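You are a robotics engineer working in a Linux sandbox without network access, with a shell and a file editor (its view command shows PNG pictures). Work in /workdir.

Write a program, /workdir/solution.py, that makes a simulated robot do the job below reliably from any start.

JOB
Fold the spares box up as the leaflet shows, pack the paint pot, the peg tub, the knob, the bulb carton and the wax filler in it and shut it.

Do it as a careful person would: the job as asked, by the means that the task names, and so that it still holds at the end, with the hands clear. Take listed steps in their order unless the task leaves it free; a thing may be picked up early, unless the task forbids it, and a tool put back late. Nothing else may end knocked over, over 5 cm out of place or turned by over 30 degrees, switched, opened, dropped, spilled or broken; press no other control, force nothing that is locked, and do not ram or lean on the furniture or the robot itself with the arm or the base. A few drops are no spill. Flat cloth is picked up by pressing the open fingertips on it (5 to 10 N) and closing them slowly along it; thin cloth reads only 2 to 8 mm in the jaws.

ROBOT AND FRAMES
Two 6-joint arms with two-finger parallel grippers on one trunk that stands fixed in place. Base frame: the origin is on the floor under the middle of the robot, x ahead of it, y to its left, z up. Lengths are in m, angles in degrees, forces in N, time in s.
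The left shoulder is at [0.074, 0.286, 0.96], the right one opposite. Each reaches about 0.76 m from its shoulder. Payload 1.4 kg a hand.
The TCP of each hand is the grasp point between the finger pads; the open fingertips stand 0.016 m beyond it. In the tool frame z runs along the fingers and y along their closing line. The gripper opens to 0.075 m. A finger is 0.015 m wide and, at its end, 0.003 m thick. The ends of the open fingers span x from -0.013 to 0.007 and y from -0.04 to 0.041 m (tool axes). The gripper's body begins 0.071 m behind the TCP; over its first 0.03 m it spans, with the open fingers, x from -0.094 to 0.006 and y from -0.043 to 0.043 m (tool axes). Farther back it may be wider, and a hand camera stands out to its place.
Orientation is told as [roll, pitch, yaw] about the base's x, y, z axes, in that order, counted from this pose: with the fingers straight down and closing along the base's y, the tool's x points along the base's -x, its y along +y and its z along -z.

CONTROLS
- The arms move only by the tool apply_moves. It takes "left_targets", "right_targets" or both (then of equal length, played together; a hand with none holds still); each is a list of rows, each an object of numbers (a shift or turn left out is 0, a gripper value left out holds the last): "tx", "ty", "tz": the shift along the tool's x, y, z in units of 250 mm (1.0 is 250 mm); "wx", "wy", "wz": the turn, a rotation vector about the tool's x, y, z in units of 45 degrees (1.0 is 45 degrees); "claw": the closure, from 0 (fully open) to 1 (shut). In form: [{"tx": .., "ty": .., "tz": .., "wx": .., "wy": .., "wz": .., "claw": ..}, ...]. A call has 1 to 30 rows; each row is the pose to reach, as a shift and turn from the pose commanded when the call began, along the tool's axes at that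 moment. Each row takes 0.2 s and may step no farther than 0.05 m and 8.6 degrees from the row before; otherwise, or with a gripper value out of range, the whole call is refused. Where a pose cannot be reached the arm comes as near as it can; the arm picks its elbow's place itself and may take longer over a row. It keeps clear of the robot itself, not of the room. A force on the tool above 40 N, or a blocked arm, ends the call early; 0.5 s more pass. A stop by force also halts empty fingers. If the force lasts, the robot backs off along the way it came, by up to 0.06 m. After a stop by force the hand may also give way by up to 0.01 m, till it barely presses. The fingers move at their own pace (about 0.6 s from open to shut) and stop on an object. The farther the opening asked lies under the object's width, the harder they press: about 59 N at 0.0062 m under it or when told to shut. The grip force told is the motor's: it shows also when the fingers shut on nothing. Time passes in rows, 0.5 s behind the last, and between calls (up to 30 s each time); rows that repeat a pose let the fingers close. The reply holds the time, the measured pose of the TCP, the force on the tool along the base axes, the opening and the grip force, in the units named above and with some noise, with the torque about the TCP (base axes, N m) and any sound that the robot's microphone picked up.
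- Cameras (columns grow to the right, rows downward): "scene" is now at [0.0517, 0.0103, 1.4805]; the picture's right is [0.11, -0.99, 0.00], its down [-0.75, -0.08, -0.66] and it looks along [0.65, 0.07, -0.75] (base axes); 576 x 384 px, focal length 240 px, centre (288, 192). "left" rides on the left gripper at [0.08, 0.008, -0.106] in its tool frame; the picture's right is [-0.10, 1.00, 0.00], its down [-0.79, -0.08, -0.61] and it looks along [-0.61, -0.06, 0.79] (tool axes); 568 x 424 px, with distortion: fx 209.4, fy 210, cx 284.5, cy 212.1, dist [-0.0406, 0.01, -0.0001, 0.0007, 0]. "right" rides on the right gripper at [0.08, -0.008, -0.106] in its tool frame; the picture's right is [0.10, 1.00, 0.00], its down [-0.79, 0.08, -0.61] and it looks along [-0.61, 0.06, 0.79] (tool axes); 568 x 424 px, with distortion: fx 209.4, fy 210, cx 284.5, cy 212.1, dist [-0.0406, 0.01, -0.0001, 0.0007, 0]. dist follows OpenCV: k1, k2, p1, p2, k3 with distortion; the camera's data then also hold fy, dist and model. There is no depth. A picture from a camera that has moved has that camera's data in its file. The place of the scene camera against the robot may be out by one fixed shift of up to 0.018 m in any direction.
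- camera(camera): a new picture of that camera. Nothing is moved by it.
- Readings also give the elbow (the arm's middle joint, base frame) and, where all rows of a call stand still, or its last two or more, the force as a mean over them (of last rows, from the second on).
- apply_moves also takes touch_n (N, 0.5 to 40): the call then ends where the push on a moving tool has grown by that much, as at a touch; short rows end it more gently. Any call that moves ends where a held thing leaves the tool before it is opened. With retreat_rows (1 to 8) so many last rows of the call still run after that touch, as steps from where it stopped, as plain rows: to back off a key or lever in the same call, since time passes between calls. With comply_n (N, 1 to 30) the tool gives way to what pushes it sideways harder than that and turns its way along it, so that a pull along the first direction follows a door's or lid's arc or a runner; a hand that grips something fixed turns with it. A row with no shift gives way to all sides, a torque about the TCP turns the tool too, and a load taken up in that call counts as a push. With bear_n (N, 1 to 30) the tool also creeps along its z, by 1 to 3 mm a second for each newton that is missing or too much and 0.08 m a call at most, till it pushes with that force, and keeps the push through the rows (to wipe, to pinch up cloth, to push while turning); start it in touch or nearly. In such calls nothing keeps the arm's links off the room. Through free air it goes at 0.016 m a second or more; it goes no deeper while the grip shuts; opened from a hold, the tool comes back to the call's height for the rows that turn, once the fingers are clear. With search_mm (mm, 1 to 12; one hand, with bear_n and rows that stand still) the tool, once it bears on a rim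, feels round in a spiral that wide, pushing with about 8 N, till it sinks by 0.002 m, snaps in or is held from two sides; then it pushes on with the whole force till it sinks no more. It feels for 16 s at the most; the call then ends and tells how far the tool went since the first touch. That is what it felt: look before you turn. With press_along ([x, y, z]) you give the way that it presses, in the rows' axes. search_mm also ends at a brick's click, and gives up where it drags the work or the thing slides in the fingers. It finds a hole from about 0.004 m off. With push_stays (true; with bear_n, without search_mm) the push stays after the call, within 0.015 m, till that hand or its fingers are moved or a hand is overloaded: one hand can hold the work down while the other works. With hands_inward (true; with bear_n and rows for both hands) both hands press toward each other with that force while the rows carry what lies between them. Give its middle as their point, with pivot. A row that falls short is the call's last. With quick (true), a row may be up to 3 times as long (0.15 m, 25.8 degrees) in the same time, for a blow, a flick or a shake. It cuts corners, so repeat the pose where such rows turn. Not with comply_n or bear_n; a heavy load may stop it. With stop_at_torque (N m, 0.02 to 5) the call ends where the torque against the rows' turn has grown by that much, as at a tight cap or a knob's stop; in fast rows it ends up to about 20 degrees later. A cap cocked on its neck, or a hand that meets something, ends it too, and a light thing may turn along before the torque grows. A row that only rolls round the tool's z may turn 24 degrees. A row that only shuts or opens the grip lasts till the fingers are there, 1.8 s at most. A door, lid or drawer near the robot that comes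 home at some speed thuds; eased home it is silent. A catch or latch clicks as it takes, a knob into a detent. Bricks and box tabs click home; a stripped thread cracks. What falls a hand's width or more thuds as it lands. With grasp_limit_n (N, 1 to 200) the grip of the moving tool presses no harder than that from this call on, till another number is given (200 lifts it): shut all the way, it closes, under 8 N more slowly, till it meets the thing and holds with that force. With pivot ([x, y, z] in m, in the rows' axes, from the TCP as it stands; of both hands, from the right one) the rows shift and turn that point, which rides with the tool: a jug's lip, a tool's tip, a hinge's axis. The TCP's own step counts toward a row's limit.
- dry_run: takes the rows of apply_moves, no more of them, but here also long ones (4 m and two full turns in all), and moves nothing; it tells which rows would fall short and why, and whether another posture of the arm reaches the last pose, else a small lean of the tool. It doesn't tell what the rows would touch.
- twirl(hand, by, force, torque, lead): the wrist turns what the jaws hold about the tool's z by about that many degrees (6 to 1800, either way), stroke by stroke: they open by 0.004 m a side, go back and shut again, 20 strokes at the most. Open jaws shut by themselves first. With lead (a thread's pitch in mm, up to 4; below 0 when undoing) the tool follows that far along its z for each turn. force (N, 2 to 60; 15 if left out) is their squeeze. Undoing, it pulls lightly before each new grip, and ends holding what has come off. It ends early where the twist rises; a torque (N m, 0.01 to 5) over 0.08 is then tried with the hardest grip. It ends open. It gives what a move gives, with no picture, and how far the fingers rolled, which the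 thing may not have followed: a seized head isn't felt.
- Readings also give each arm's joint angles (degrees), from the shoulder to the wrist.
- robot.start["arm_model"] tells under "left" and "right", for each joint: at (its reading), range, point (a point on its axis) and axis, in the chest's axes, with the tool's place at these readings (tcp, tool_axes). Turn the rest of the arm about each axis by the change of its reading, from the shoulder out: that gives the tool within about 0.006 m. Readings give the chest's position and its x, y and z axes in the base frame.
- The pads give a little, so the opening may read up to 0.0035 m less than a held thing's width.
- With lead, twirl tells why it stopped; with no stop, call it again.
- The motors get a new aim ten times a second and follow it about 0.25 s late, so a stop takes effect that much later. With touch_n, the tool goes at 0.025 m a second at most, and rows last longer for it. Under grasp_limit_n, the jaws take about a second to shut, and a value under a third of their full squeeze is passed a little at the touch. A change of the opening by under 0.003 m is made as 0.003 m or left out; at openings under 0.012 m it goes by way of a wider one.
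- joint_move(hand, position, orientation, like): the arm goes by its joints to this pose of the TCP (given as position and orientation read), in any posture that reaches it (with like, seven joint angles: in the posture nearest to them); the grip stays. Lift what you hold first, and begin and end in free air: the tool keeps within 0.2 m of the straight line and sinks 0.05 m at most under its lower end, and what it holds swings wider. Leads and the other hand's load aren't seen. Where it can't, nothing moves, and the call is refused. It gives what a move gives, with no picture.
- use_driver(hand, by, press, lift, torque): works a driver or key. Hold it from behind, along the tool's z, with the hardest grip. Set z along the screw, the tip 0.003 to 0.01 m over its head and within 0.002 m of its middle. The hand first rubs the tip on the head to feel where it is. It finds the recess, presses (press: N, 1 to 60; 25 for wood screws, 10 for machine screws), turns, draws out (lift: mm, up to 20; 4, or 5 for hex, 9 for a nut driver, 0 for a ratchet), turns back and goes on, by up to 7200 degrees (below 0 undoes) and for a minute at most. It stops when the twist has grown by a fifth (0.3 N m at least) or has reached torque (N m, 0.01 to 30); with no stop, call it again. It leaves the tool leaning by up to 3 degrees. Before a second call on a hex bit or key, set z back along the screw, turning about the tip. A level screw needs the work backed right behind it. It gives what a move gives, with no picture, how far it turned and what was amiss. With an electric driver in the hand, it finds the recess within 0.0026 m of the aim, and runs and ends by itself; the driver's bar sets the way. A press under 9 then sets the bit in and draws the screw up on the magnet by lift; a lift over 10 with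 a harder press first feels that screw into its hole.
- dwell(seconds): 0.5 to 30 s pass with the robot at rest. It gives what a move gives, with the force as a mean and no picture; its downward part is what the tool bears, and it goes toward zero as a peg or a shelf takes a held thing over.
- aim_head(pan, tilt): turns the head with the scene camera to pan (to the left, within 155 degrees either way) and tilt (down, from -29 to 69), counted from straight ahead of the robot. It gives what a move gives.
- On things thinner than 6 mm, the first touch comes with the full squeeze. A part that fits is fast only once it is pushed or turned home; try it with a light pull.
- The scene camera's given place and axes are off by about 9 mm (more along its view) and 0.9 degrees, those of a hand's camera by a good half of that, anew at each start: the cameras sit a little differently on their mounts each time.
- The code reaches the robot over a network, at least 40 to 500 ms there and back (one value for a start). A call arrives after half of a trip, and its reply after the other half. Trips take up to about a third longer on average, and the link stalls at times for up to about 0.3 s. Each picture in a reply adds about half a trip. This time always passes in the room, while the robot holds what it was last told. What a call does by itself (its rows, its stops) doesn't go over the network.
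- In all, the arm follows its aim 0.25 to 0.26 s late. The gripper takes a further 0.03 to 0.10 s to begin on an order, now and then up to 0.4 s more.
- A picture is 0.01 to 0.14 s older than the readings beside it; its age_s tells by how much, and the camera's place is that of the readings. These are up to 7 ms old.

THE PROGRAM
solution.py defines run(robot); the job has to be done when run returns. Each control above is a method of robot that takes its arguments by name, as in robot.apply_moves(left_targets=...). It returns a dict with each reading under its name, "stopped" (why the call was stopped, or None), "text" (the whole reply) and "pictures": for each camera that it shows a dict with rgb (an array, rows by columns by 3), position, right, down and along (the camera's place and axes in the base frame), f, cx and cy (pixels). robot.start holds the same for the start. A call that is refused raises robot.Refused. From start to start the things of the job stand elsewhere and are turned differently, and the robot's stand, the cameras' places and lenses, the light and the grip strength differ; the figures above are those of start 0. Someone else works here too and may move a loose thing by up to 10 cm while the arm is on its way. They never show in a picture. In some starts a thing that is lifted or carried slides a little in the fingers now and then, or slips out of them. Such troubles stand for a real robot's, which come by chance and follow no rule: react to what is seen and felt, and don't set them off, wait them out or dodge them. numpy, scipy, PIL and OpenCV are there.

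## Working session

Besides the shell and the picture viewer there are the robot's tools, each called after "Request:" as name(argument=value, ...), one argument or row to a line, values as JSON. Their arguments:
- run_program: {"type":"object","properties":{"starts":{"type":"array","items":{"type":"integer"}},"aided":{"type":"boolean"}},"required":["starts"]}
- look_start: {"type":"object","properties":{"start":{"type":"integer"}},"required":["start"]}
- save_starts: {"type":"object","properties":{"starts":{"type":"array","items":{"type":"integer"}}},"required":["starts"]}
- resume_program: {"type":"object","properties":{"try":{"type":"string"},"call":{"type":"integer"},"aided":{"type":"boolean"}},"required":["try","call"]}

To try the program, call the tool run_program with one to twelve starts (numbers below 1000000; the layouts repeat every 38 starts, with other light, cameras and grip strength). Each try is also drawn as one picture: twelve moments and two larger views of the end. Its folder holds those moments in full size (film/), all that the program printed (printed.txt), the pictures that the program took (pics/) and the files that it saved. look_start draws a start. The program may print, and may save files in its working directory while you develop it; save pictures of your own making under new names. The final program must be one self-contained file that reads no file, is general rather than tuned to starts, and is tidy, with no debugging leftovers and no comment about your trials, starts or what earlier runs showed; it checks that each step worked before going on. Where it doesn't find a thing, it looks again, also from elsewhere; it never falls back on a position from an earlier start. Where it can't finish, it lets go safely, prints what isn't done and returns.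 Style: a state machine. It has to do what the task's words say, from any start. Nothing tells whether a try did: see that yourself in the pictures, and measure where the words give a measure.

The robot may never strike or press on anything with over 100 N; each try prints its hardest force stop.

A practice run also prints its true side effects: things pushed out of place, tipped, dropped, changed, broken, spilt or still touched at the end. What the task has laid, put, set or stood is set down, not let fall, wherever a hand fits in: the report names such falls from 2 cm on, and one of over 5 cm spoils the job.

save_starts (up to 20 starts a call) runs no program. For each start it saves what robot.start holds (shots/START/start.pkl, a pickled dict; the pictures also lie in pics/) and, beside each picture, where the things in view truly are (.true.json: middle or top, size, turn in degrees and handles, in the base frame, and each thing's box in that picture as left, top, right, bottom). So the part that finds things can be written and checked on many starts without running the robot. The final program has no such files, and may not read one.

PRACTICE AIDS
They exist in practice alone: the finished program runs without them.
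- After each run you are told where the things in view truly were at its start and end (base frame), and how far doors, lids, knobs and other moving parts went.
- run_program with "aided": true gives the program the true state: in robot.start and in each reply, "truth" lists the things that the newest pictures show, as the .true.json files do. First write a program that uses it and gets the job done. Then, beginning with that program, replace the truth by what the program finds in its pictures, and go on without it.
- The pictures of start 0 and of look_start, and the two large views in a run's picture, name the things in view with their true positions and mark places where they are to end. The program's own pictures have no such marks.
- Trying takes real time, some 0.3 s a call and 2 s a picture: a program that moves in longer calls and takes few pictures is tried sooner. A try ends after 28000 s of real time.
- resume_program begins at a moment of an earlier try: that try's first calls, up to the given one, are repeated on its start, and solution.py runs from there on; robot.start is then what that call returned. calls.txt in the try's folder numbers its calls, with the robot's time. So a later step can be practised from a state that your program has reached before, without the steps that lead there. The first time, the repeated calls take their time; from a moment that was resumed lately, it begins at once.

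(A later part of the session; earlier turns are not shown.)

View /workdir/tmp/a.png

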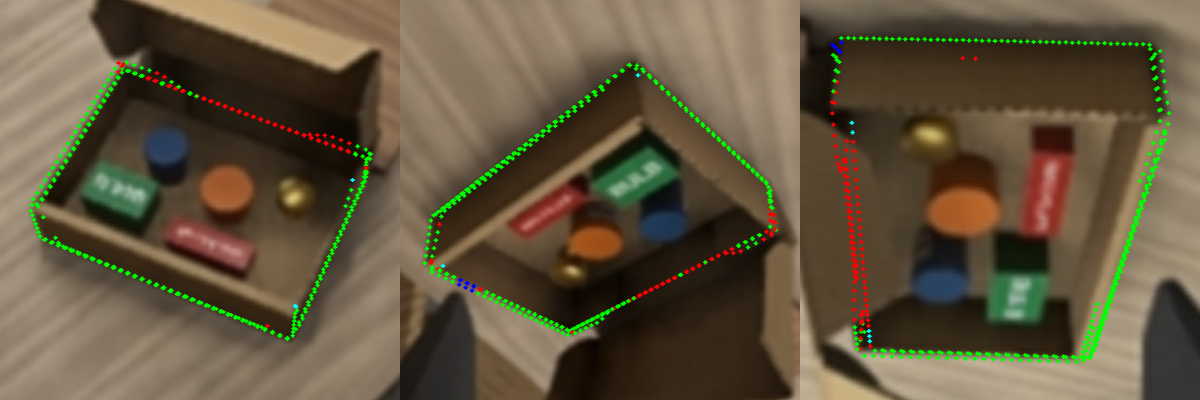

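```bash
cd /workdir; ls; wc -l src/*; cat src/3_vision.py
```

```text
dev
log.txt
pics
runs
shots
solution.py
solution_106.py
src
src_089
src_097
src_104
src_105
src_106
start0
tmp
   279 src/1_geometry.py
   155 src/2_box.py
   396 src/3_vision.py
   121 src/3b_spares.py
   252 src/4_rig.py
   330 src/5_plan.py
   143 src/5b_packplan.py
   476 src/6_folds.py
   244 src/7_performer.py
   154 src/8_packer.py
   270 src/9_job.py
  2820 total
# ---------------------------------------------------------------------------------------------
# Seeing the box
# ---------------------------------------------------------------------------------------------

CARD_WARMTH = 0.1  # log(green / blue) of card above that of the table
EDGE_WIDTH = 3  # pixels on each side of an edge that are compared


def sample(image, pixels):
    pixels = pixels.astype(np.float32).reshape(len(pixels), -1, 2)
    return cv2.remap(image, pixels, None, cv2.INTER_LINEAR, borderMode=cv2.BORDER_REPLICATE)


class Picture:
    """One picture, with its camera's pose in the work frame."""

    def __init__(self, data, pose, joints=None):
        self.pose, self.joints = pose, joints
        self.focal = np.array([data['f'], data.get('fy', data['f'])])
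        self.centre = np.array([data['cx'], data['cy']])
        self.distortion = data.get('dist', [0.0] * 5)
        self.rgb = cv2.GaussianBlur(data['rgb'].astype(np.float32), (0, 0), 0.7)
        red, green, blue = np.moveaxis(np.log(self.rgb + 4), -1, 0)
        self.warmth, self.redness, self.light = green - blue, red - green, (red + green + blue) / 3
        self.colours = self.cardness = self.hidden = None
        self.fingers = np.zeros(self.light.shape, bool)

    def project(self, points, pose=None):
        local = carry(inv(self.pose if pose is None else pose), points)
        x, y = np.moveaxis(local[..., :2] / np.maximum(local[..., 2:], 1e-3), -1, 0)
        k1, k2, p1, p2, k3 = self.distortion
        r = np.minimum(x * x + y * y, 4)
        scale = 1 + r * (k1 + r * (k2 + r * k3))
        bent = np.stack([x * scale + 2 * p1 * x * y + p2 * (r + 2 * x * x),
                         y * scale + p1 * (r + 2 * y * y) + 2 * p2 * x * y], -1)
        return self.centre + self.focal * bent

    def shows(self, pixels, border=4):
        return ((pixels > border) & (pixels < np.array(self.light.shape[::-1]) - border)).all(-1)

    def silhouette(self, points):
        """The pixels that a convex body covers."""
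        corners = cv2.convexHull(np.int32(np.clip(self.project(points), -2000, 2000)))
        return cv2.fillConvexPoly(np.zeros(self.light.shape, np.uint8), corners, 1) > 0

    def sum_over(self, row_sums, points):
        """The sum of an image over a convex body's silhouette, from the sums along its rows."""
        corners = cv2.convexHull(self.project(points).astype(np.float32))[:, 0]
        sides = np.roll(corners, -1, 0) - corners
        along = corners[:, None] + sides[:, None] * (np.arange(8)[:, None] + 0.5) / 8 - [0.5, 0]
        return sample(row_sums, along).mean(1) @ sides[:, 1]

    def card_colours(self, blank):
        """The warmth, brightness and redness of the card, taken from the flat blank."""
        middle = grid(span(-0.12, 0.26, 0.01), span(-0.08, 0.08, 0.01), [0])
        pixels = self.project(carry(blank.pose, middle))
        pixels = pixels[self.shows(pixels)]
        images = self.warmth, self.light, self.redness
        values = np.array([sample(image, pixels) for image in images])
        return np.median(values[:, values[1] > np.percentile(values[1], 80) - 0.3], 1)

    def set_colours(self, colours):
        """Tell card from table, and mask what is neither. All things look warmer in the shade."""
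        self.colours = colours
        shade = np.maximum(colours[1] - self.light, 0)
        cardness = (self.warmth - colours[0]) / CARD_WARMTH + 1 - shade
        self.cardness = np.clip(cardness, 0, 1).astype(np.float32)
        self.hidden = cv2.dilate(np.float32(cv2.blur(cardness, (3, 3)) < -0.95), np.ones((5, 5)))
        return self

    def expected_edges(self, box, pose):
        """The edges of the box that should show: card against table, or lit against shaded.
        Inner corners are left out, as shadows lie along them."""
        points, outward, normals = box.edges()
        eye = pose[:3, 3]
        distance = norm(points - eye, axis=1)
        sight = (points - eye) / distance[:, None]
        tangents = np.cross(outward, normals)
        across = unit(np.cross(sight, tangents))
        across *= np.sign(dot(across, outward) + 1e-9)[:, None]
        corners = points + normals * np.sign(dot(across, normals))[:, None] * CARD / 2
        step = (CARD + 1.5 * distance / self.focal[0])[:, None]
        behind = box.first_hit(eye, corners + across * step)[0]
        faces, outline = box.frames()[behind], behind < 0
        lit = (np.sign(dot(faces[:, :3, 2], sight)) * faces[:, 2, 2]
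               - np.sign(dot(normals, sight)) * normals[:, 2])
        apart = abs(dot(corners - faces[:, :3, 3], faces[:, :3, 2]) - CARD / 2)
        over_beam = points + (eye - points) * np.clip(BEAM_TOP / eye[2], 0, 1)
        visible = (((1 - box.first_hit(eye, points)[1]) * distance < 0.006)
                   & (np.minimum(points[:, 0], over_beam[:, 0]) > BEAM_FRONT + 0.025)
                   & self.shows(self.project(points, pose)) & (sight @ pose[:3, 2] > 0.3))
        keep = visible & (outline | (abs(lit) > 0.35) & (apart > 0.006))
        return (np.where(outline[:, None], corners, points)[keep], tangents[keep], across[keep],
                np.where(outline, 0, np.sign(lit))[keep], BLANK.edge_panels[keep])

    def match(self, box, pose, reach):
        """Look for the expected edges within so many metres of where they should be."""
        points, tangents, across, shading, panels = self.expected_edges(box, pose)
        if not len(points):
            return None
        pixels = self.project(points, pose)
        slopes = np.stack([self.project(points + 1e-4 * axis, pose) - pixels
                           for axis in (X, Y, Z)], -1) / 1e-4
        normals = unit(np.einsum('nij,nj->ni', slopes, tangents))[:, ::-1] * [1, -1]
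        normals *= np.sign(np.einsum('ni,nij,nj->n', normals, slopes, across))[:, None]
        slopes = np.einsum('ni,nij->nj', normals, slopes)
        window = np.clip(reach * norm(slopes, axis=1), 1.5, 30)
        half = int(window.max()) + 2
        steps = np.arange(-half - EDGE_WIDTH, half + EDGE_WIDTH + 1)
        lines = pixels[:, None] + normals[:, None] * steps[:, None]
        values = np.where(shading[:, None] == 0, sample(self.cardness, lines),
                          shading[:, None] * sample(self.light, lines) / 0.3).astype(np.float32)
        kernel = np.r_[[1.0] * EDGE_WIDTH, 0, [-1.0] * EDGE_WIDTH][None] / EDGE_WIDTH
        inner = slice(EDGE_WIDTH, -EDGE_WIDTH)
        hidden = cv2.filter2D(sample(self.hidden, lines), -1, abs(kernel))[:, inner] > 0.01
        response = cv2.filter2D(values, -1, kernel)[:, inner]
        before, peak, after = response[:, :-2], response[:, 1:-1], response[:, 2:]
        found = np.where((peak >= before) & (peak >= after) & ~hidden[:, 1:-1],
                         np.clip(peak, 0, 1), 0)
        offsets = (np.arange(1 - half, half)
                   + 0.5 * (before - after) / np.minimum(before - 2 * peak + after, -1e-6))
        worth = found * np.exp(-0.5 * (np.clip(offsets, -99, 99) / window[:, None]) ** 2)
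        best = np.arange(len(points)), worth.argmax(1)
        return dict(points=points, panels=panels, slopes=slopes, window=window,
                    offsets=offsets[best], found=(found[best] > 0.45) & (worth[best] > 0.05),
                    worth=worth[best], open=~hidden[:, half], outline=shading == 0)


def edge_jacobians(box, eye, match):
    """How the matched edges move in the picture with the box's place, creases and camera."""
    points, slopes = match['points'], match['slopes']
    frames = box.frames()
    axes = np.einsum('pij,pj->pi', frames[:, :3, :3], BLANK.axes)
    pivots = carry(frames, BLANK.pivots[:, None])[:, 0]
    turns = dot(np.cross(axes, points[:, None] - pivots), slopes[:, None])
    of_box = np.c_[slopes[:, :2], np.radians(turns) * BLANK.carried_by[match['panels']]]
    return of_box, -np.c_[slopes, np.cross(points - eye, slopes)]


def nudged(pose, vector):
    """A camera's pose after a small shift and a small turn about its own place."""
    return shift(*pose[:3, 3]) @ pose_from(vector) @ shift(*-pose[:3, 3]) @ pose


def fit_box(box, pictures, box_slack, camera_slacks, reaches):
    """Fit the box's place and creases, and each camera's pose, to the edges in the pictures.

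    The slacks say how far each may be off: x, y, yaw and the creases; each camera's shift and turn.
    Returns the box, the cameras' poses and the information that the edges gave on all of these.
    """
    size = len(box_slack)
    prior = np.diag(np.r_[box_slack, np.repeat(camera_slacks, 3)] ** -2.0)
    change, information = np.zeros(len(prior)), np.zeros_like(prior)

    def state():
        angles = {name: box.angles[name] + by for name, by in zip(BLANK.names[1:], change[3:])}
        poses = [nudged(picture.pose, by)
                 for picture, by in zip(pictures, change[size:].reshape(-1, 6))]
        return Box(placed(*place_of(box.pose) + change[:3]), angles), poses

    for reach in reaches:
        now, poses = state()
        rows, offsets, spreads = [np.zeros((0, len(prior)))], [[]], [[]]
        for k, (picture, pose) in enumerate(zip(pictures, poses)):
            match = picture.match(now, pose, reach)
            if match is None:
                continue
            row = np.zeros((len(match['points']), len(prior)))
            camera = slice(size + 6 * k, size + 6 * k + 6)
            row[:, :size], row[:, camera] = edge_jacobians(now, pose[:3, 3], match)
            found = match['found']
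            rows.append(row[found])
            offsets.append(match['offsets'][found])
            spreads.append(np.maximum(match['window'] / 4, 1 - 0.3 * match['outline'])[found])
        rows, offsets, spreads = map(np.concatenate, (rows, offsets, spreads))
        step = np.zeros(len(prior))
        for _ in range(6):
            weights = 0.5 / (spreads ** 2 + (offsets - rows @ step) ** 2)
            information = rows.T @ (rows * weights[:, None])
            pull = rows.T @ (weights * offsets) - prior @ change
            step = np.linalg.solve(information + prior, pull)
        change += step
    return *state(), information


def agreement(box, pictures, poses, reach=0.002):
    """For each panel, how many of its edge points are borne out, and how many should be."""
    tally = np.zeros((2, len(BLANK.names)))
    for picture, pose in zip(pictures, poses):
        match = picture.match(box, pose, reach)
        if match is not None:
            seen = match['open']
            tally += [np.bincount(match['panels'][seen], counts[seen], len(BLANK.names))
                      for counts in (np.minimum(match['worth'] / 0.7, 1), np.ones(len(seen)))]
    return tally


OWN_CAMERA, OTHER_CAMERA = (0.0007, 0.002), (0.003, 0.006)  # slack of a camera's shift and turn
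CHAINS = [('back wall', 'lid'), ('front wall', 'wall top', 'inner wall')] + [
    (name,) for name in BLANK.names if name.startswith(('left', 'right', 'lid '))]


class Sighting:
    """The box as it suits some pictures best, starting from a guess that is not far off."""

    def __init__(self, guess, pictures, camera_slacks=(OTHER_CAMERA,) * 3, doubt=1.0):
        self.pictures = pictures
        creases = [1e-3 if guess.is_locked(name) else 8 if guess.angles[name] > 3 else 2
                   for name in BLANK.names[1:]]
        reaches = [reach for reach in (0.03, 0.02, 0.012, 0.007) if reach < 0.035 * doubt]
        slack = np.r_[np.array([0.02, 0.02, 6]) * doubt, np.array(creases) * np.sqrt(doubt)]
        self.box, self.poses, _ = fit_box(guess, pictures, slack, camera_slacks,
                                          reaches + [0.004, 0.003])
        self.found, self.expected = agreement(self.box, pictures, self.poses)
        self.share = self.found.sum() / max(self.expected.sum(), 1)
        self.merit = self.found.sum() - 0.45 * self.expected.sum()

    def belies(self, chain):
        """Whether one of these panels is not seen where it should be."""
        panels = [BLANK.names.index(name) for name in chain]
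        return (self.found < 0.62 * self.expected - 2)[panels].any()

    def rescanned(self, chain):
        """The best sighting over all the angles that a chain of creases may have."""
        def merit(box):
            found, expected = agreement(box, self.pictures, self.poses, 0.006 * len(chain)).sum(1)
            return found - 0.45 * expected

        scans = [span(0, 110 if len(chain) == 1 else 92, 3 + 5 * len(chain))] * len(chain)
        guesses = [self.box.changed(dict(zip(chain, angles))) for angles in grid(*scans)]
        guesses.sort(key=merit)
        best = max((Sighting(guess, self.pictures) for guess in guesses[-1 - len(chain):]),
                   key=lambda sighting: sighting.merit)
        return best if best.merit > self.merit + 5 else self


# ---------------------------------------------------------------------------------------------
# The table and what stands on it
# ---------------------------------------------------------------------------------------------

CELL = 0.005
MAP_CORNER = np.array([0.0, -0.7])
MAP_POINTS = np.stack(np.meshgrid(np.arange(0, 1.0, CELL), np.arange(-0.7, 0.8, CELL), [0.0],
                                  indexing='ij'), -1)[:, :, 0]
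WORK_AREA = (abs(MAP_POINTS[..., 0] - 0.45) < 0.25) & (abs(MAP_POINTS[..., 1]) < 0.42)
BOARD_HEIGHT, TALL_HEIGHT = 0.012, 0.27
VIEW_STARTS = 0.22  # nearer than this, the beam hides the table from the scene camera


def from_above(picture, image, height=0.0):
    """An image of this picture as a map of the plane at that height."""
    return sample(image, picture.project(MAP_POINTS + height * Z))


def distance_to(mask):
    """A map of the distance to a region; inside of it, less than zero."""
    outside, inside = (cv2.distanceTransform(np.uint8(part), cv2.DIST_L2, 5)
                       for part in (~mask, mask))
    return np.where(mask, 0.5 - inside, outside - 0.5) * CELL


def opened(mask, size):
    disc = cv2.getStructuringElement(cv2.MORPH_ELLIPSE, (size, size))
    return cv2.morphologyEx(mask.astype(np.uint8), cv2.MORPH_OPEN, disc) > 0


def largest_part(mask):
    count, labels, stats, _ = cv2.connectedComponentsWithStats(mask.astype(np.uint8))
    return labels == 1 + stats[1:, 4].argmax() if count > 1 else mask


def hull_of(mask):
    filled = np.zeros(mask.shape, np.uint8)
    if mask.any():
        cv2.fillConvexPoly(filled, cv2.convexHull(cv2.findNonZero(mask.astype(np.uint8))), 1)
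    return filled > 0


def search_box(picture, box, ignore, yaws):
    """Where on the table the outline of the box, folded as it is, suits the scene picture best."""
    card = from_above(picture, picture.cardness) * ~ignore
    eye, middle, size = picture.pose[:3, 3], box.pose[:2, 3], 80
    found = []
    for yaw in yaws:
        shape = np.zeros((2 * size + 1, 2 * size + 1), np.uint8)
        for frame, corners in zip(box.changed(pose=placed(*middle, yaw)).frames(), BLANK.corners):
            corners = carry(frame, corners)
            on_table = eye[:2] + (corners - eye)[:, :2] * eye[2] / (eye[2] - corners[:, 2:])
            cv2.fillPoly(shape, [np.int32((on_table - middle)[:, ::-1] / CELL + size + 0.5)], 1)
        shape = shape.astype(np.float32)
        scores = cv2.filter2D(card, -1, 1.1 * shape - cv2.GaussianBlur(shape, (0, 0), 3))
        best = np.where(WORK_AREA, scores, -np.inf).argmax()
        found.append((scores.flat[best], *MAP_POINTS.reshape(-1, 3)[best, :2], yaw))
    return box.changed(pose=placed(*max(found)[1:]))


def find_box(guess, pictures, doubtful=None):
    """The box in a scene picture and others, even if it was moved or a fold is not as expected."""
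    sighting = Sighting(guess, pictures)
    if sighting.share < 0.75:
        scene, yaw = pictures[0], place_of(guess.pose)[2]
        far = norm(MAP_POINTS - guess.pose[:3, 3], axis=-1) > 0.45
        moved = search_box(scene, guess, far, span(yaw - 60, yaw + 60, 4))
        sighting = max(sighting, Sighting(moved, pictures), key=lambda sighting: sighting.merit)
    if guess.is_locked('inner wall') and sighting.share < 0.72:
        sprung = find_box(sighting.box.changed(SPRUNG), pictures)
        if sprung.merit > sighting.merit + 110 and sprung.box.raised_front() < 200:
            return sprung
    for chain in CHAINS:
        if not guess.is_locked(chain[0]) and (doubtful in chain or sighting.belies(chain)):
            sighting = sighting.rescanned(chain)
    return sighting


def search_blank(picture):
    """The flat blank in a first scene picture, whose colours are set on the way."""
    warmth, redness, light = (from_above(picture, image)
                              for image in (picture.warmth, picture.redness, picture.light))
    bright = WORK_AREA & (light > np.percentile(light[WORK_AREA], 75) - 0.2)
    card = bright & (warmth > np.percentile(warmth[bright], 70))
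    picture.set_colours([np.median(image[card]) for image in (warmth, light, redness)])
    board = (redness > picture.colours[2] + 0.04) | (light < picture.colours[1] - 0.3)
    blank = search_box(picture, Box(placed(0.4, 0.0, 0.0)), board, range(-180, 180, 4))
    picture.set_colours(picture.card_colours(blank))
    return blank


def table_looks(picture, box):
    """Maps of what a scene picture shows: bare table, white, brown, and the box."""
    warmth, redness, light = (from_above(picture, image)
                              for image in (picture.warmth, picture.redness, picture.light))
    cardness = (warmth - picture.colours[0]) / CARD_WARMTH + 1
    light, redness = light - picture.colours[1], redness - picture.colours[2]
    in_view = picture.shows(picture.project(MAP_POINTS)) & (MAP_POINTS[..., 0] > VIEW_STARTS)
    on_box = box.first_hit(picture.pose[:3, 3], MAP_POINTS.reshape(-1, 3))[0] >= 0
    return (in_view & (abs(cardness) < 0.55) & (light > -0.55),
            in_view & (cardness < -0.6) & (light > -0.15),
            in_view & (cardness > 0.3) & (redness > 0.04),
            in_view & (distance_to(on_box.reshape(light.shape)) < 0.014))


def parts_with(mask, marks):
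    """The connected parts of a mask that hold many marks, the one with the most first."""
    count, labels = cv2.connectedComponents(mask.astype(np.uint8))
    marked = np.bincount(labels.ravel(), (marks & mask).ravel(), count)
    return [labels == k for k in np.argsort(-marked) if marked[k] > 200]


class Room:
    """Maps of the table top, the board and the things that stand tall on the table."""

    def __init__(self, picture, blank):
        wood, _, _, card = table_looks(picture, blank)
        free = largest_part(opened(wood | card, 5))
        top = hull_of(opened(free & wood, 5) | in_box(blank, MAP_POINTS))
        first_row = int(VIEW_STARTS / CELL) + 2
        top[:first_row] = top[first_row]
        self.on_table = -distance_to(top)
        self.board, self.tall = np.zeros((2,) + top.shape, bool)
        self.spares = {}  # the poses of those that are not in the box
        self.update(picture, blank)

    def update(self, picture, box):
        """Map the things on the table anew. What the box hides is taken to be as it was."""
        wood, white, brown, hidden = table_looks(picture, box)
        white = np.where(hidden, self.tall, white & (self.on_table > -0.15))
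        brown = np.where(hidden, self.board, brown) & (self.on_table > 0)
        bare = largest_part(opened(np.where(hidden, ~self.board & ~self.tall, wood), 5))
        things = (self.on_table > 0) & ~bare & (MAP_POINTS[..., 0] > VIEW_STARTS)
        boards = parts_with(opened(things, 5), brown)
        self.board = hull_of(boards[0]) if boards else self.board
        self.to_board = distance_to(self.board)
        parts = parts_with(opened((things | white) & (self.to_board > 0.03), 7), white)
        self.tall = np.any([hull_of(part) for part in parts], 0) if parts else self.tall
        self.to_tall = distance_to(self.tall)

    @staticmethod
    def read(chart, points):
        cells = np.int32((points[..., :2] - MAP_CORNER) / CELL + 0.5)
        return chart[np.clip(cells[..., 0], 0, chart.shape[0] - 1),
                     np.clip(cells[..., 1], 0, chart.shape[1] - 1)]

    def from_tall(self, middles, radii):
        """How far balls (..., balls, 3) are from what stands tall."""
        apart = np.maximum(self.read(self.to_tall, middles), middles[..., 2] - TALL_HEIGHT)
        return (apart - radii).min(-1)

    def clearance(self, middles, radii):
        """The same, and from the board and the spares."""
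        board = np.maximum(self.read(self.to_board, middles), middles[..., 2] - BOARD_HEIGHT)
        apart = np.minimum((board - radii).min(-1), self.from_tall(middles, radii))
        for name, pose in self.spares.items():
            apart = np.minimum(apart, SPARES[name].clearance(pose, middles, radii))
        return apart
```

```bash
cd /workdir; cat src/9_job.py; cat tmp/s8.py; cat dev/bench.py; cat dev/build
```

```text
# ---------------------------------------------------------------------------------------------
# The job as a state machine: each state is a method that returns the next one
# ---------------------------------------------------------------------------------------------

# A task: a crease and the angles of it at which the task is due, its moves, and the styles in
# which these can be made, the best first.
Task = collections.namedtuple('Task', 'crease due step styles')
STANDS = 35  # from this angle on, the jaws get round a flap without a scoop


def side_task(side):
    return Task(f'{SIDE_NAME[side]} side', (-90, STANDS), partial(fold_side, side=side),
                dict(pitch=(20, 30, 8, 38, -5), along=(0, -0.04, 0.04),
                     helper_pitch=(15, 30, 0, 40), helper_along=(0, 0.035, -0.045)))


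def ear_task(side, end, due=(-90, 60)):
    return Task(f'{SIDE_NAME[side]} {end} ear', due, partial(fold_ear, side=side, end=end),
                dict(pitch=(0, 10, -10, 20, -20), helper_pitch=(20,)))


def lid_flap_task(name):
    return Task(name, (-90, STANDS), partial(fold_lid_flap, name=name),
                dict(pitch=(30, 38, 20), share=(1, 0),
                     holder=(('front', 0), ('front', 20), ('side', 5), ('side', -10))))


def further_task(name, least):
    return Task(name, (STANDS, least), partial(fold_further, name=name),
                dict(side=(LEFT, RIGHT), pitch=(30, 20, 38, 10)))


LID_FLAPS_FURTHER = {
    f'{name} further': further_task(name, least)
    for name, least in (('lid flap', 55), ('left lid wing', 82), ('right lid wing', 82))}

# The leaflet's steps in their order; the tasks within one step are free.
LEAFLET = [
    {f'{name} further': further_task(name, 62) for name in SIDES},
    {f'{name} side': side_task(side) for side, name in SIDE_NAME.items()},
    {f'{name} {end} ear': ear_task(side, end)
     for side, name in SIDE_NAME.items() for end in ('front', 'back')},
    {'front wall': Task('front wall', (-90, 18), raise_front_wall,
                        dict(side=(LEFT, RIGHT), slide=(0.09, 0.05, 0.12), pitch=(-15,)))},
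    {'inner wall': Task('inner wall', None, roll_front_wall,
                        dict(side=(RIGHT, LEFT), lean=(10, 0, 20), helper_pitch=(0, -15, 15)))},
    {name: lid_flap_task(name) for name in ('lid flap', 'left lid wing', 'right lid wing')},
    LID_FLAPS_FURTHER,
    {f'{name} back ear further': ear_task(side, 'back', (60, 74))
     for side, name in SIDE_NAME.items()},
    {'back wall': Task('back wall', (-90, 29), raise_back_wall,
                       dict(side=(LEFT, RIGHT), pitch=(20, 30), lean=(0, 20), along=(0.04,)))},
    {'packing': Task(None, None, reach_into_box,
                     dict(side=(RIGHT, LEFT), pitch=(10, 25), heading=(0, 45)))},
    {'shutting': Task('lid', (-90, LID_DOWN), shut_lid,
                      dict(side=(LEFT, RIGHT), pitch=(25, 35, 15), lean=(10, 20, 0)))},
    {'pressing': Task('lid', None, press_lid,
                      dict(side=(LEFT, RIGHT), pitch=(0, 8, 20), lean=(10, 25)))}]
TASKS = {name: task for step in LEAFLET for name, task in step.items()}
LAST_STEPS = LEAFLET[-4:]  # all that can still be done once the lid has left the table
LOOKS_SHUT = np.inf, 174, 174, 168  # the lid's least angle, by how often it was felt to be down
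MOST_TRIES, MOST_SETBACKS = 9, 40


class Job:
    def __init__(self, robot):
        self.rig = Rig(robot)
        self.room = self.planner = self.do = self.packer = None
        self.due = self.task = self.style = self.just_folded = self.failed = None
        self.tries, self.felt_down = collections.Counter(), 0

    def run(self, state):
        while state:
            try:
                state = state()
            except Setback as setback:
                print(f'Setback: {setback}.')
                self.tries['setbacks'] += 1
                state = self.recover if self.tries['setbacks'] < MOST_SETBACKS else self.give_up

    def survey(self):
        """Clear the view, and find the blank, the table's edges and what else stands there."""
        rig = self.rig
        for side, arm in rig.arms.items():
            x, y, _ = rig.pose(side)[:3, 3]
            bearing = np.degrees(np.arctan2(y - arm.foot[1], 0.25))
            lifted = shift(max(x, 0.3), y, 0.3) @ turn(Z, bearing) @ leaning(side, pitch=30)
            rig.swing(side, [arm.joints_for(lifted), arm.joints_for(parked_pose(side))], FULL_GAP)
        rig.aim_head(HEAD_PANS[self.tries['setbacks'] % len(HEAD_PANS)])
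        rig.scene_error, rig.colours = np.eye(4), {}
        picture = rig.picture()
        blank, poses, _ = fit_box(search_blank(picture), [picture],
                                  np.r_[0.02, 0.02, 4, FIXED_CREASES], [(0.012, 0.015)],
                                  (0.02, 0.02, 0.01, 0.006, 0.003, 0.003))
        found, expected = agreement(blank, [picture], poses).sum(1)
        if found < max(60, 0.7 * expected):
            raise Setback('the flat blank is not to be seen')
        rig.scene_error, picture.pose = inv(picture.pose) @ poses[0], poses[0]
        rig.colours[None] = picture.card_colours(blank)
        self.room = Room(picture, blank)
        self.planner = Planner(rig, self.room)
        self.do = Performer(rig, self.planner, blank)
        self.packer = Packer(self.do)
        for name in SPARES:
            self.packer.find(name, [picture], 0.2)
        return self.calibrate

    def calibrate(self):
        """Let each hand see the blank from all sides, to learn where the hands truly are."""
        rig, blank, sightings, fingertips = self.rig, self.do.box, [], {}
        for side in rig.arms:
            pictures = []
            for pose in self.planner.calibration_views(side, blank):
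                self.do.travel(side, pose, FULL_GAP)
                pictures.append(rig.picture(side))
                sighting = sight_blank(pictures[-1], blank)
                if sighting:
                    sightings.append((side, pictures[-1], *sighting))
                    if sum(seen[0] == side for seen in sightings) == 1:
                        calibrate(rig, sightings, fingertips)
            self.do.leave(side)
            colours = [picture.colours for by, picture, *_ in sightings if by == side]
            if len(colours) < 5:
                raise Setback('the blank was not seen often enough')
            fingertips[side], rig.colours[side] = fingertip_pixels(pictures), np.median(colours, 0)
        picture = rig.picture()
        found, expected = agreement(blank, [picture], [picture.pose]).sum(1)
        if found < 0.7 * expected:
            raise Setback('the blank was moved')
        calibrate(rig, sightings, fingertips)
        self.due = []
        return self.inspect

    def inspect(self):
        """See how far the job has got, and take up the first step that is not done."""
        pictures = self.do.inspect(self.just_folded)
        self.just_folded = None
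        if self.do.box.raised_lid() < 75:
            self.packer.take_stock(pictures)
        for step in self.steps_left():
            self.due = [name for name in step if self.is_due(name)]
            if self.due:
                return self.position
        print('Done: the box is folded, packed and shut.')
        return None

    def steps_left(self):
        """A raised lid stays up, unless it has refused to shut: then its flaps are seen to."""
        late = any(self.tries[name] for name in ('back wall', *SPARES))
        if not late or self.do.box.raised_lid() < LID_UP:
            return LEAFLET
        refused = self.tries['shutting'] and self.do.box.raised_lid() < 90
        return [LID_FLAPS_FURTHER, *LAST_STEPS] if refused else LAST_STEPS

    def is_due(self, name):
        box, task = self.do.box, TASKS[name]
        if name == 'packing':
            return len(self.packer.packed) < len(SPARES) or bool(in_the_way(self.packer.packed))
        if name == 'inner wall':
            return not box.is_locked(name)
        if name == 'shutting' and self.failed == 'pressing':  # the flap has lodged on the wall
            return box.raised_lid() < LOOKS_SHUT[1]
        if name == 'pressing':  # the last millimetres are felt better than they are seen
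            return LID_DOWN <= box.raised_lid() < LOOKS_SHUT[min(self.felt_down, 3)]
        if name.endswith('front ear') and box.raised_front() > 25:
            return False
        angle = box.raised_lid() if task.crease == 'lid' else box.angles[task.crease]
        begun = any(CREASED <= box.angles[side] < STANDS for side in SIDES)
        if begun and task.crease in SIDES and angle < CREASED:  # the other side comes first
            return False
        return task.due[0] <= angle < task.due[1]

    def best_task(self, plan):
        """Of the tasks that are due, the first with ample room, or else the one with the most."""
        plans = []
        for name in self.due:
            plans.append((*plan(TASKS[name].step, TASKS[name].styles, self.do.box), name))
            if plans[-1][0] > AMPLE - 0.008:
                break
        return max(plans, key=lambda plan: plan[0])

    def position(self):
        """Slide the box to where both arms can do one of the tasks that are due."""
        room, _, self.style, self.task = self.best_task(
            partial(self.planner.choose, places=place_of(self.do.box.pose)[None]))
        if room < ENOUGH:
            slides = Slides(self.planner, self.do.box)
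            best, place, _, task = self.best_task(partial(self.planner.best_place, slides=slides))
            count = self.tries[task, 'slide']
            worthwhile = 0.002 + 0.001 * count if room < SCANT < best else 0.004 + 0.002 * count
            if best - room > worthwhile and count < 2 * MOST_TRIES:
                self.tries[task, 'slide'] += 1
                print(f'Sliding the box for: {task}.')
                self.do.slide(slides.path(place))
                return self.inspect
        if self.style is None:
            return self.give_up
        return self.pack if self.task == 'packing' else self.fold

    def fold(self):
        """Make one fold; the next look at the box tells whether it has held."""
        self.tries[self.task] += 1
        if self.tries[self.task] > MOST_TRIES:
            return self.give_up
        print(f'Step: {self.task}.')
        self.just_folded = TASKS[self.task].crease
        self.planner.tried[TASKS[self.task].step, *self.style.values()] += 1
        TASKS[self.task].step(self.do, **self.style)
        self.failed, self.felt_down = None, self.felt_down + 1 if self.task == 'pressing' else 0
        return self.inspect

    def pack(self):
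        """Move one spare into the box, or nearer to it."""
        if self.packer.missing():
            return self.seek
        name, plan = next_transfer(self.planner, self.do.box, self.packer.packed,
                                   self.style['side'], self.tries)
        self.tries[name] += 1
        if self.tries[name] > 2 * MOST_TRIES:
            return self.give_up
        print(f'Step: {name}.')
        if self.packer.transfer(name, plan):
            return self.inspect
        self.do.leave(plan.side)
        return self.position if self.is_due('packing') else self.inspect

    def seek(self):
        """Look all over the table for what is missing: with the head, then with each hand."""
        def all_found(picture):
            return all([self.packer.find(name, [picture]) for name in self.packer.missing()])

        self.tries['seeking'] += 1
        rig = self.rig
        for side, view in self.packer.search_views():
            self.do.travel(side, view, FULL_GAP)
            found = all_found(rig.picture(side))
            self.do.leave(side)
            if found:
                break
        else:
            for pan in HEAD_PANS[::-1]:
                rig.aim_head(pan)
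                all_found(rig.picture())
        if self.tries['seeking'] > 2 * MOST_TRIES or self.packer.missing():
            return self.give_up
        return self.position if self.is_due('packing') else self.inspect

    def recover(self):
        """Let go of everything and draw back."""
        if self.due is None:
            return self.survey
        if self.task == 'inner wall' and self.do.heard('click'):
            self.do.expect(TRAY)
        self.failed = self.task
        self.do.withdraw()
        return self.inspect

    def give_up(self):
        """Let go of everything, and tell what is left to do."""
        if self.due is None:
            print('Not done: anything, as the blank was not found.')
            return None
        self.do.withdraw()
        print('Not done:', ', '.join(name for name in TASKS if self.is_due(name)))
        return None


def run(robot):
    job = Job(robot)
    job.run(job.survey)
exec(open('/workdir/dev/bench.py').read())
L={l['pics'][-1]['call']:l for l in LOOKS('109*','inspect')}
print(list(L))
for c in sorted(L)[:3]:
    l=L[c]; P=pics(l); P=[P[2],P[0],P[1]]; g=Box(*l['before'])
    def sh(t,s): print(' ',t,'share %.2f merit %.0f'%(s.share,s.merit),errs(s.box,l))
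    print(c,[p.side for p in P]); s=Sighting(g,P); sh('first',s); r=s.rescanned(CHAINS[0]); sh('rescan',r); sh('truth',Sighting(l['true'],P))
    for bw,lid in ((45,20),(50,45),(65,55)): sh('open %d %d'%(bw,lid),Sighting(s.box.changed({'back wall':bw,'lid':lid,'lid flap':62}),P))
    if c==sorted(L)[0]: cv2.imwrite('tmp/a.png',np.hstack([overlay(p,r.box,q,400) for p,q in zip(P,r.poses)])[:,:,::-1])
"""offline looks: LOOKS(run glob, kind) -> list of dicts; pics(l) -> Pictures"""
exec(open('/workdir/dev/off.py').read())
import os
SHORT={'left side':'LS','right side':'RS','left front ear':'LFE','right front ear':'RFE','left back ear':'LBE','right back ear':'RBE','front wall':'FW','wall top':'WT','inner wall':'IW','back wall':'BW','lid':'LID','lid flap':'TK','left lid wing':'LW','right lid wing':'RW'}
def LOOKS(pat,kind=None):
    out=[]
    for d in sorted(glob.glob('/workdir/runs/'+pat)):
        if not os.path.exists(d+'/looks.pkl'): continue
        n=len(open(d+'/piclist.txt').readlines())
        F=[f for f in sorted(glob.glob(d+'/pics/*.png'),key=lambda f:int(os.path.basename(f).split('_')[0])) if '/000_' not in f][-n:]
        last={}
        for l in pickle.load(open(d+'/looks.pkl','rb')):
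            P,A,tilt=l['truth']; last=last|A
            if P is None or tilt>2 or kind and l['kind']!=kind: continue
            l['true']=Box(P,l['before'][1]|A); l['seen']=A; l['name']='%s#%d'%(d.split('/')[-1].replace('start','s'),l['pics'][-1]['call'])
            for p in l['pics']: p['file']=F[p['index']]
            out.append(l)
    return out
def pics(l):
    out=[]
    for p in l['pics']:
        q=Picture(dict(p,rgb=cv2.imread(p['file'])[:,:,::-1]),p['pose']); q.side=p['side']
        if p['side']:
            pose,gap,_=l['hands'][p['side']]
            for way in (1,-1): q.fingers|=q.silhouette(carry(pose,(FINGER_HULL+Y*gap/2)*[1,way,1]))
        out.append(q.set_colours(p['colours']))
    return out
def err(box,l):
    return (place_of(box.pose)-place_of(l['true'].pose))*[1e3,1e3,1],{k:box.angles[k]-v for k,v in l['seen'].items()}
def errs(box,l,lim=5):
    d,a=err(box,l); return '%.0f %.0f %.1f '%tuple(d)+' '.join('%s=%.0f(%+.0f)'%(SHORT[k],l['seen'][k],v) for k,v in a.items() if abs(v)>lim)
def overlay(p,box,pose,size=520,reach=0.003,lines=True):
    px=p.project(box.edges()[0],pose); c=(px.min(0)+px.max(0))/2; r=np.ptp(px,axis=0).max()/2+8; s=size/2/r
    M=np.array([[s,0,size/2-s*c[0]],[0,s,size/2-s*c[1]]]); im=cv2.warpAffine(np.uint8(np.clip(p.rgb*150/np.exp(p.colours[1]),0,255)),M,(size,size),flags=cv2.INTER_CUBIC)
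    m=p.match(box,pose,reach)
    if m is not None and lines:
        for q,f,o,out in zip(p.project(m['points'],pose)*s+M[:,2],m['found'],m['open'],m['outline']):
            cv2.circle(im,tuple(np.int32(q*8)),12,((0,255,0) if out else (0,255,255)) if f else (255,0,0) if o else (0,0,255),-1,cv2.LINE_AA,3)
    return im
def state(run,call):
    import zlib,types,__main__
    S=pickle.loads(zlib.decompress(open('/workdir/runs/%s/state_%03d.pkl'%(run,call),'rb').read()))
    rig=types.SimpleNamespace(**S['rig'],arms={s:Arm(s) for s in (1,-1)})
    for s in rig.arms: rig.arms[s].__dict__.update(S['arms'][s])
    room=Room.__new__(Room); room.__dict__=S['room']
    return S,Planner(rig,room),Box(*S['box'])
def mapview(room,boxes=(),pic=None,s=4):
    im=np.uint8(np.clip(from_above(pic,pic.rgb),0,255)) if pic else np.full(MAP_POINTS.shape[:2]+(3,),200,np.uint8)
    im=cv2.resize(im,None,fx=s,fy=s); px=lambda P:np.int32(((P[:,:2]-MAP_CORNER)/CELL+.5)[:,::-1]*s)
    for m,c in ((room.board,(255,0,0)),(room.to_tall<0,(0,0,255)),(room.on_table>0,(0,160,0))):
        cv2.drawContours(im,cv2.findContours(cv2.resize(np.uint8(m),None,fx=s,fy=s),0,1)[0],-1,c,1)
    for b in boxes: cv2.polylines(im,[px(carry(f,c)) for f,c in zip(b.frames(),BLANK.corners)],1,(0,0,0))
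    return np.ascontiguousarray(im[20*s:170*s,50*s:270*s][::-1,::-1])
#!/usr/bin/env python3
"""dev/build [final] [key=value ...] [resume=RUN:CALL] [exp=file]"""
import sys,glob,base64
src=''.join(open(f).read() for f in sorted(glob.glob('/workdir/src/[0-9]*.py')))
if sys.argv[1:]!=['final']:
    opt={k:(int(v) if v.lstrip('-').isdigit() else v) for k,v in (a.split('=') for a in sys.argv[1:])}; st=''
    if 'resume' in opt:
        r,c=opt['resume'].split(':'); d=sorted(glob.glob('/workdir/runs/%s*'%r))[0]; c=int(c); import pickle,zlib
        f=max((int(f.split('_')[-1][:-4]),f) for f in glob.glob(d+'/state_*.pkl') if int(f.split('_')[-1][:-4])<=c)[1]; S=pickle.loads(zlib.decompress(open(f,'rb').read()))
        for n,side,C,*_ in pickle.load(open(d+'/moves.pkl','rb')):
            if S['n']<n<=c: S['rig']['commanded'][side]=C
        S['n']=c; st=base64.b64encode(zlib.compress(pickle.dumps(S))).decode(); print(f,S['state'])
    src+='\nOPT=%r\n'%opt+open('/workdir/dev/patch.py').read()+(open(opt['exp']).read() if 'exp' in opt else '')+'\nSTATE=%r\n'%st
compile(src,'s','exec'); open('/workdir/solution.py','w').write(src)
```

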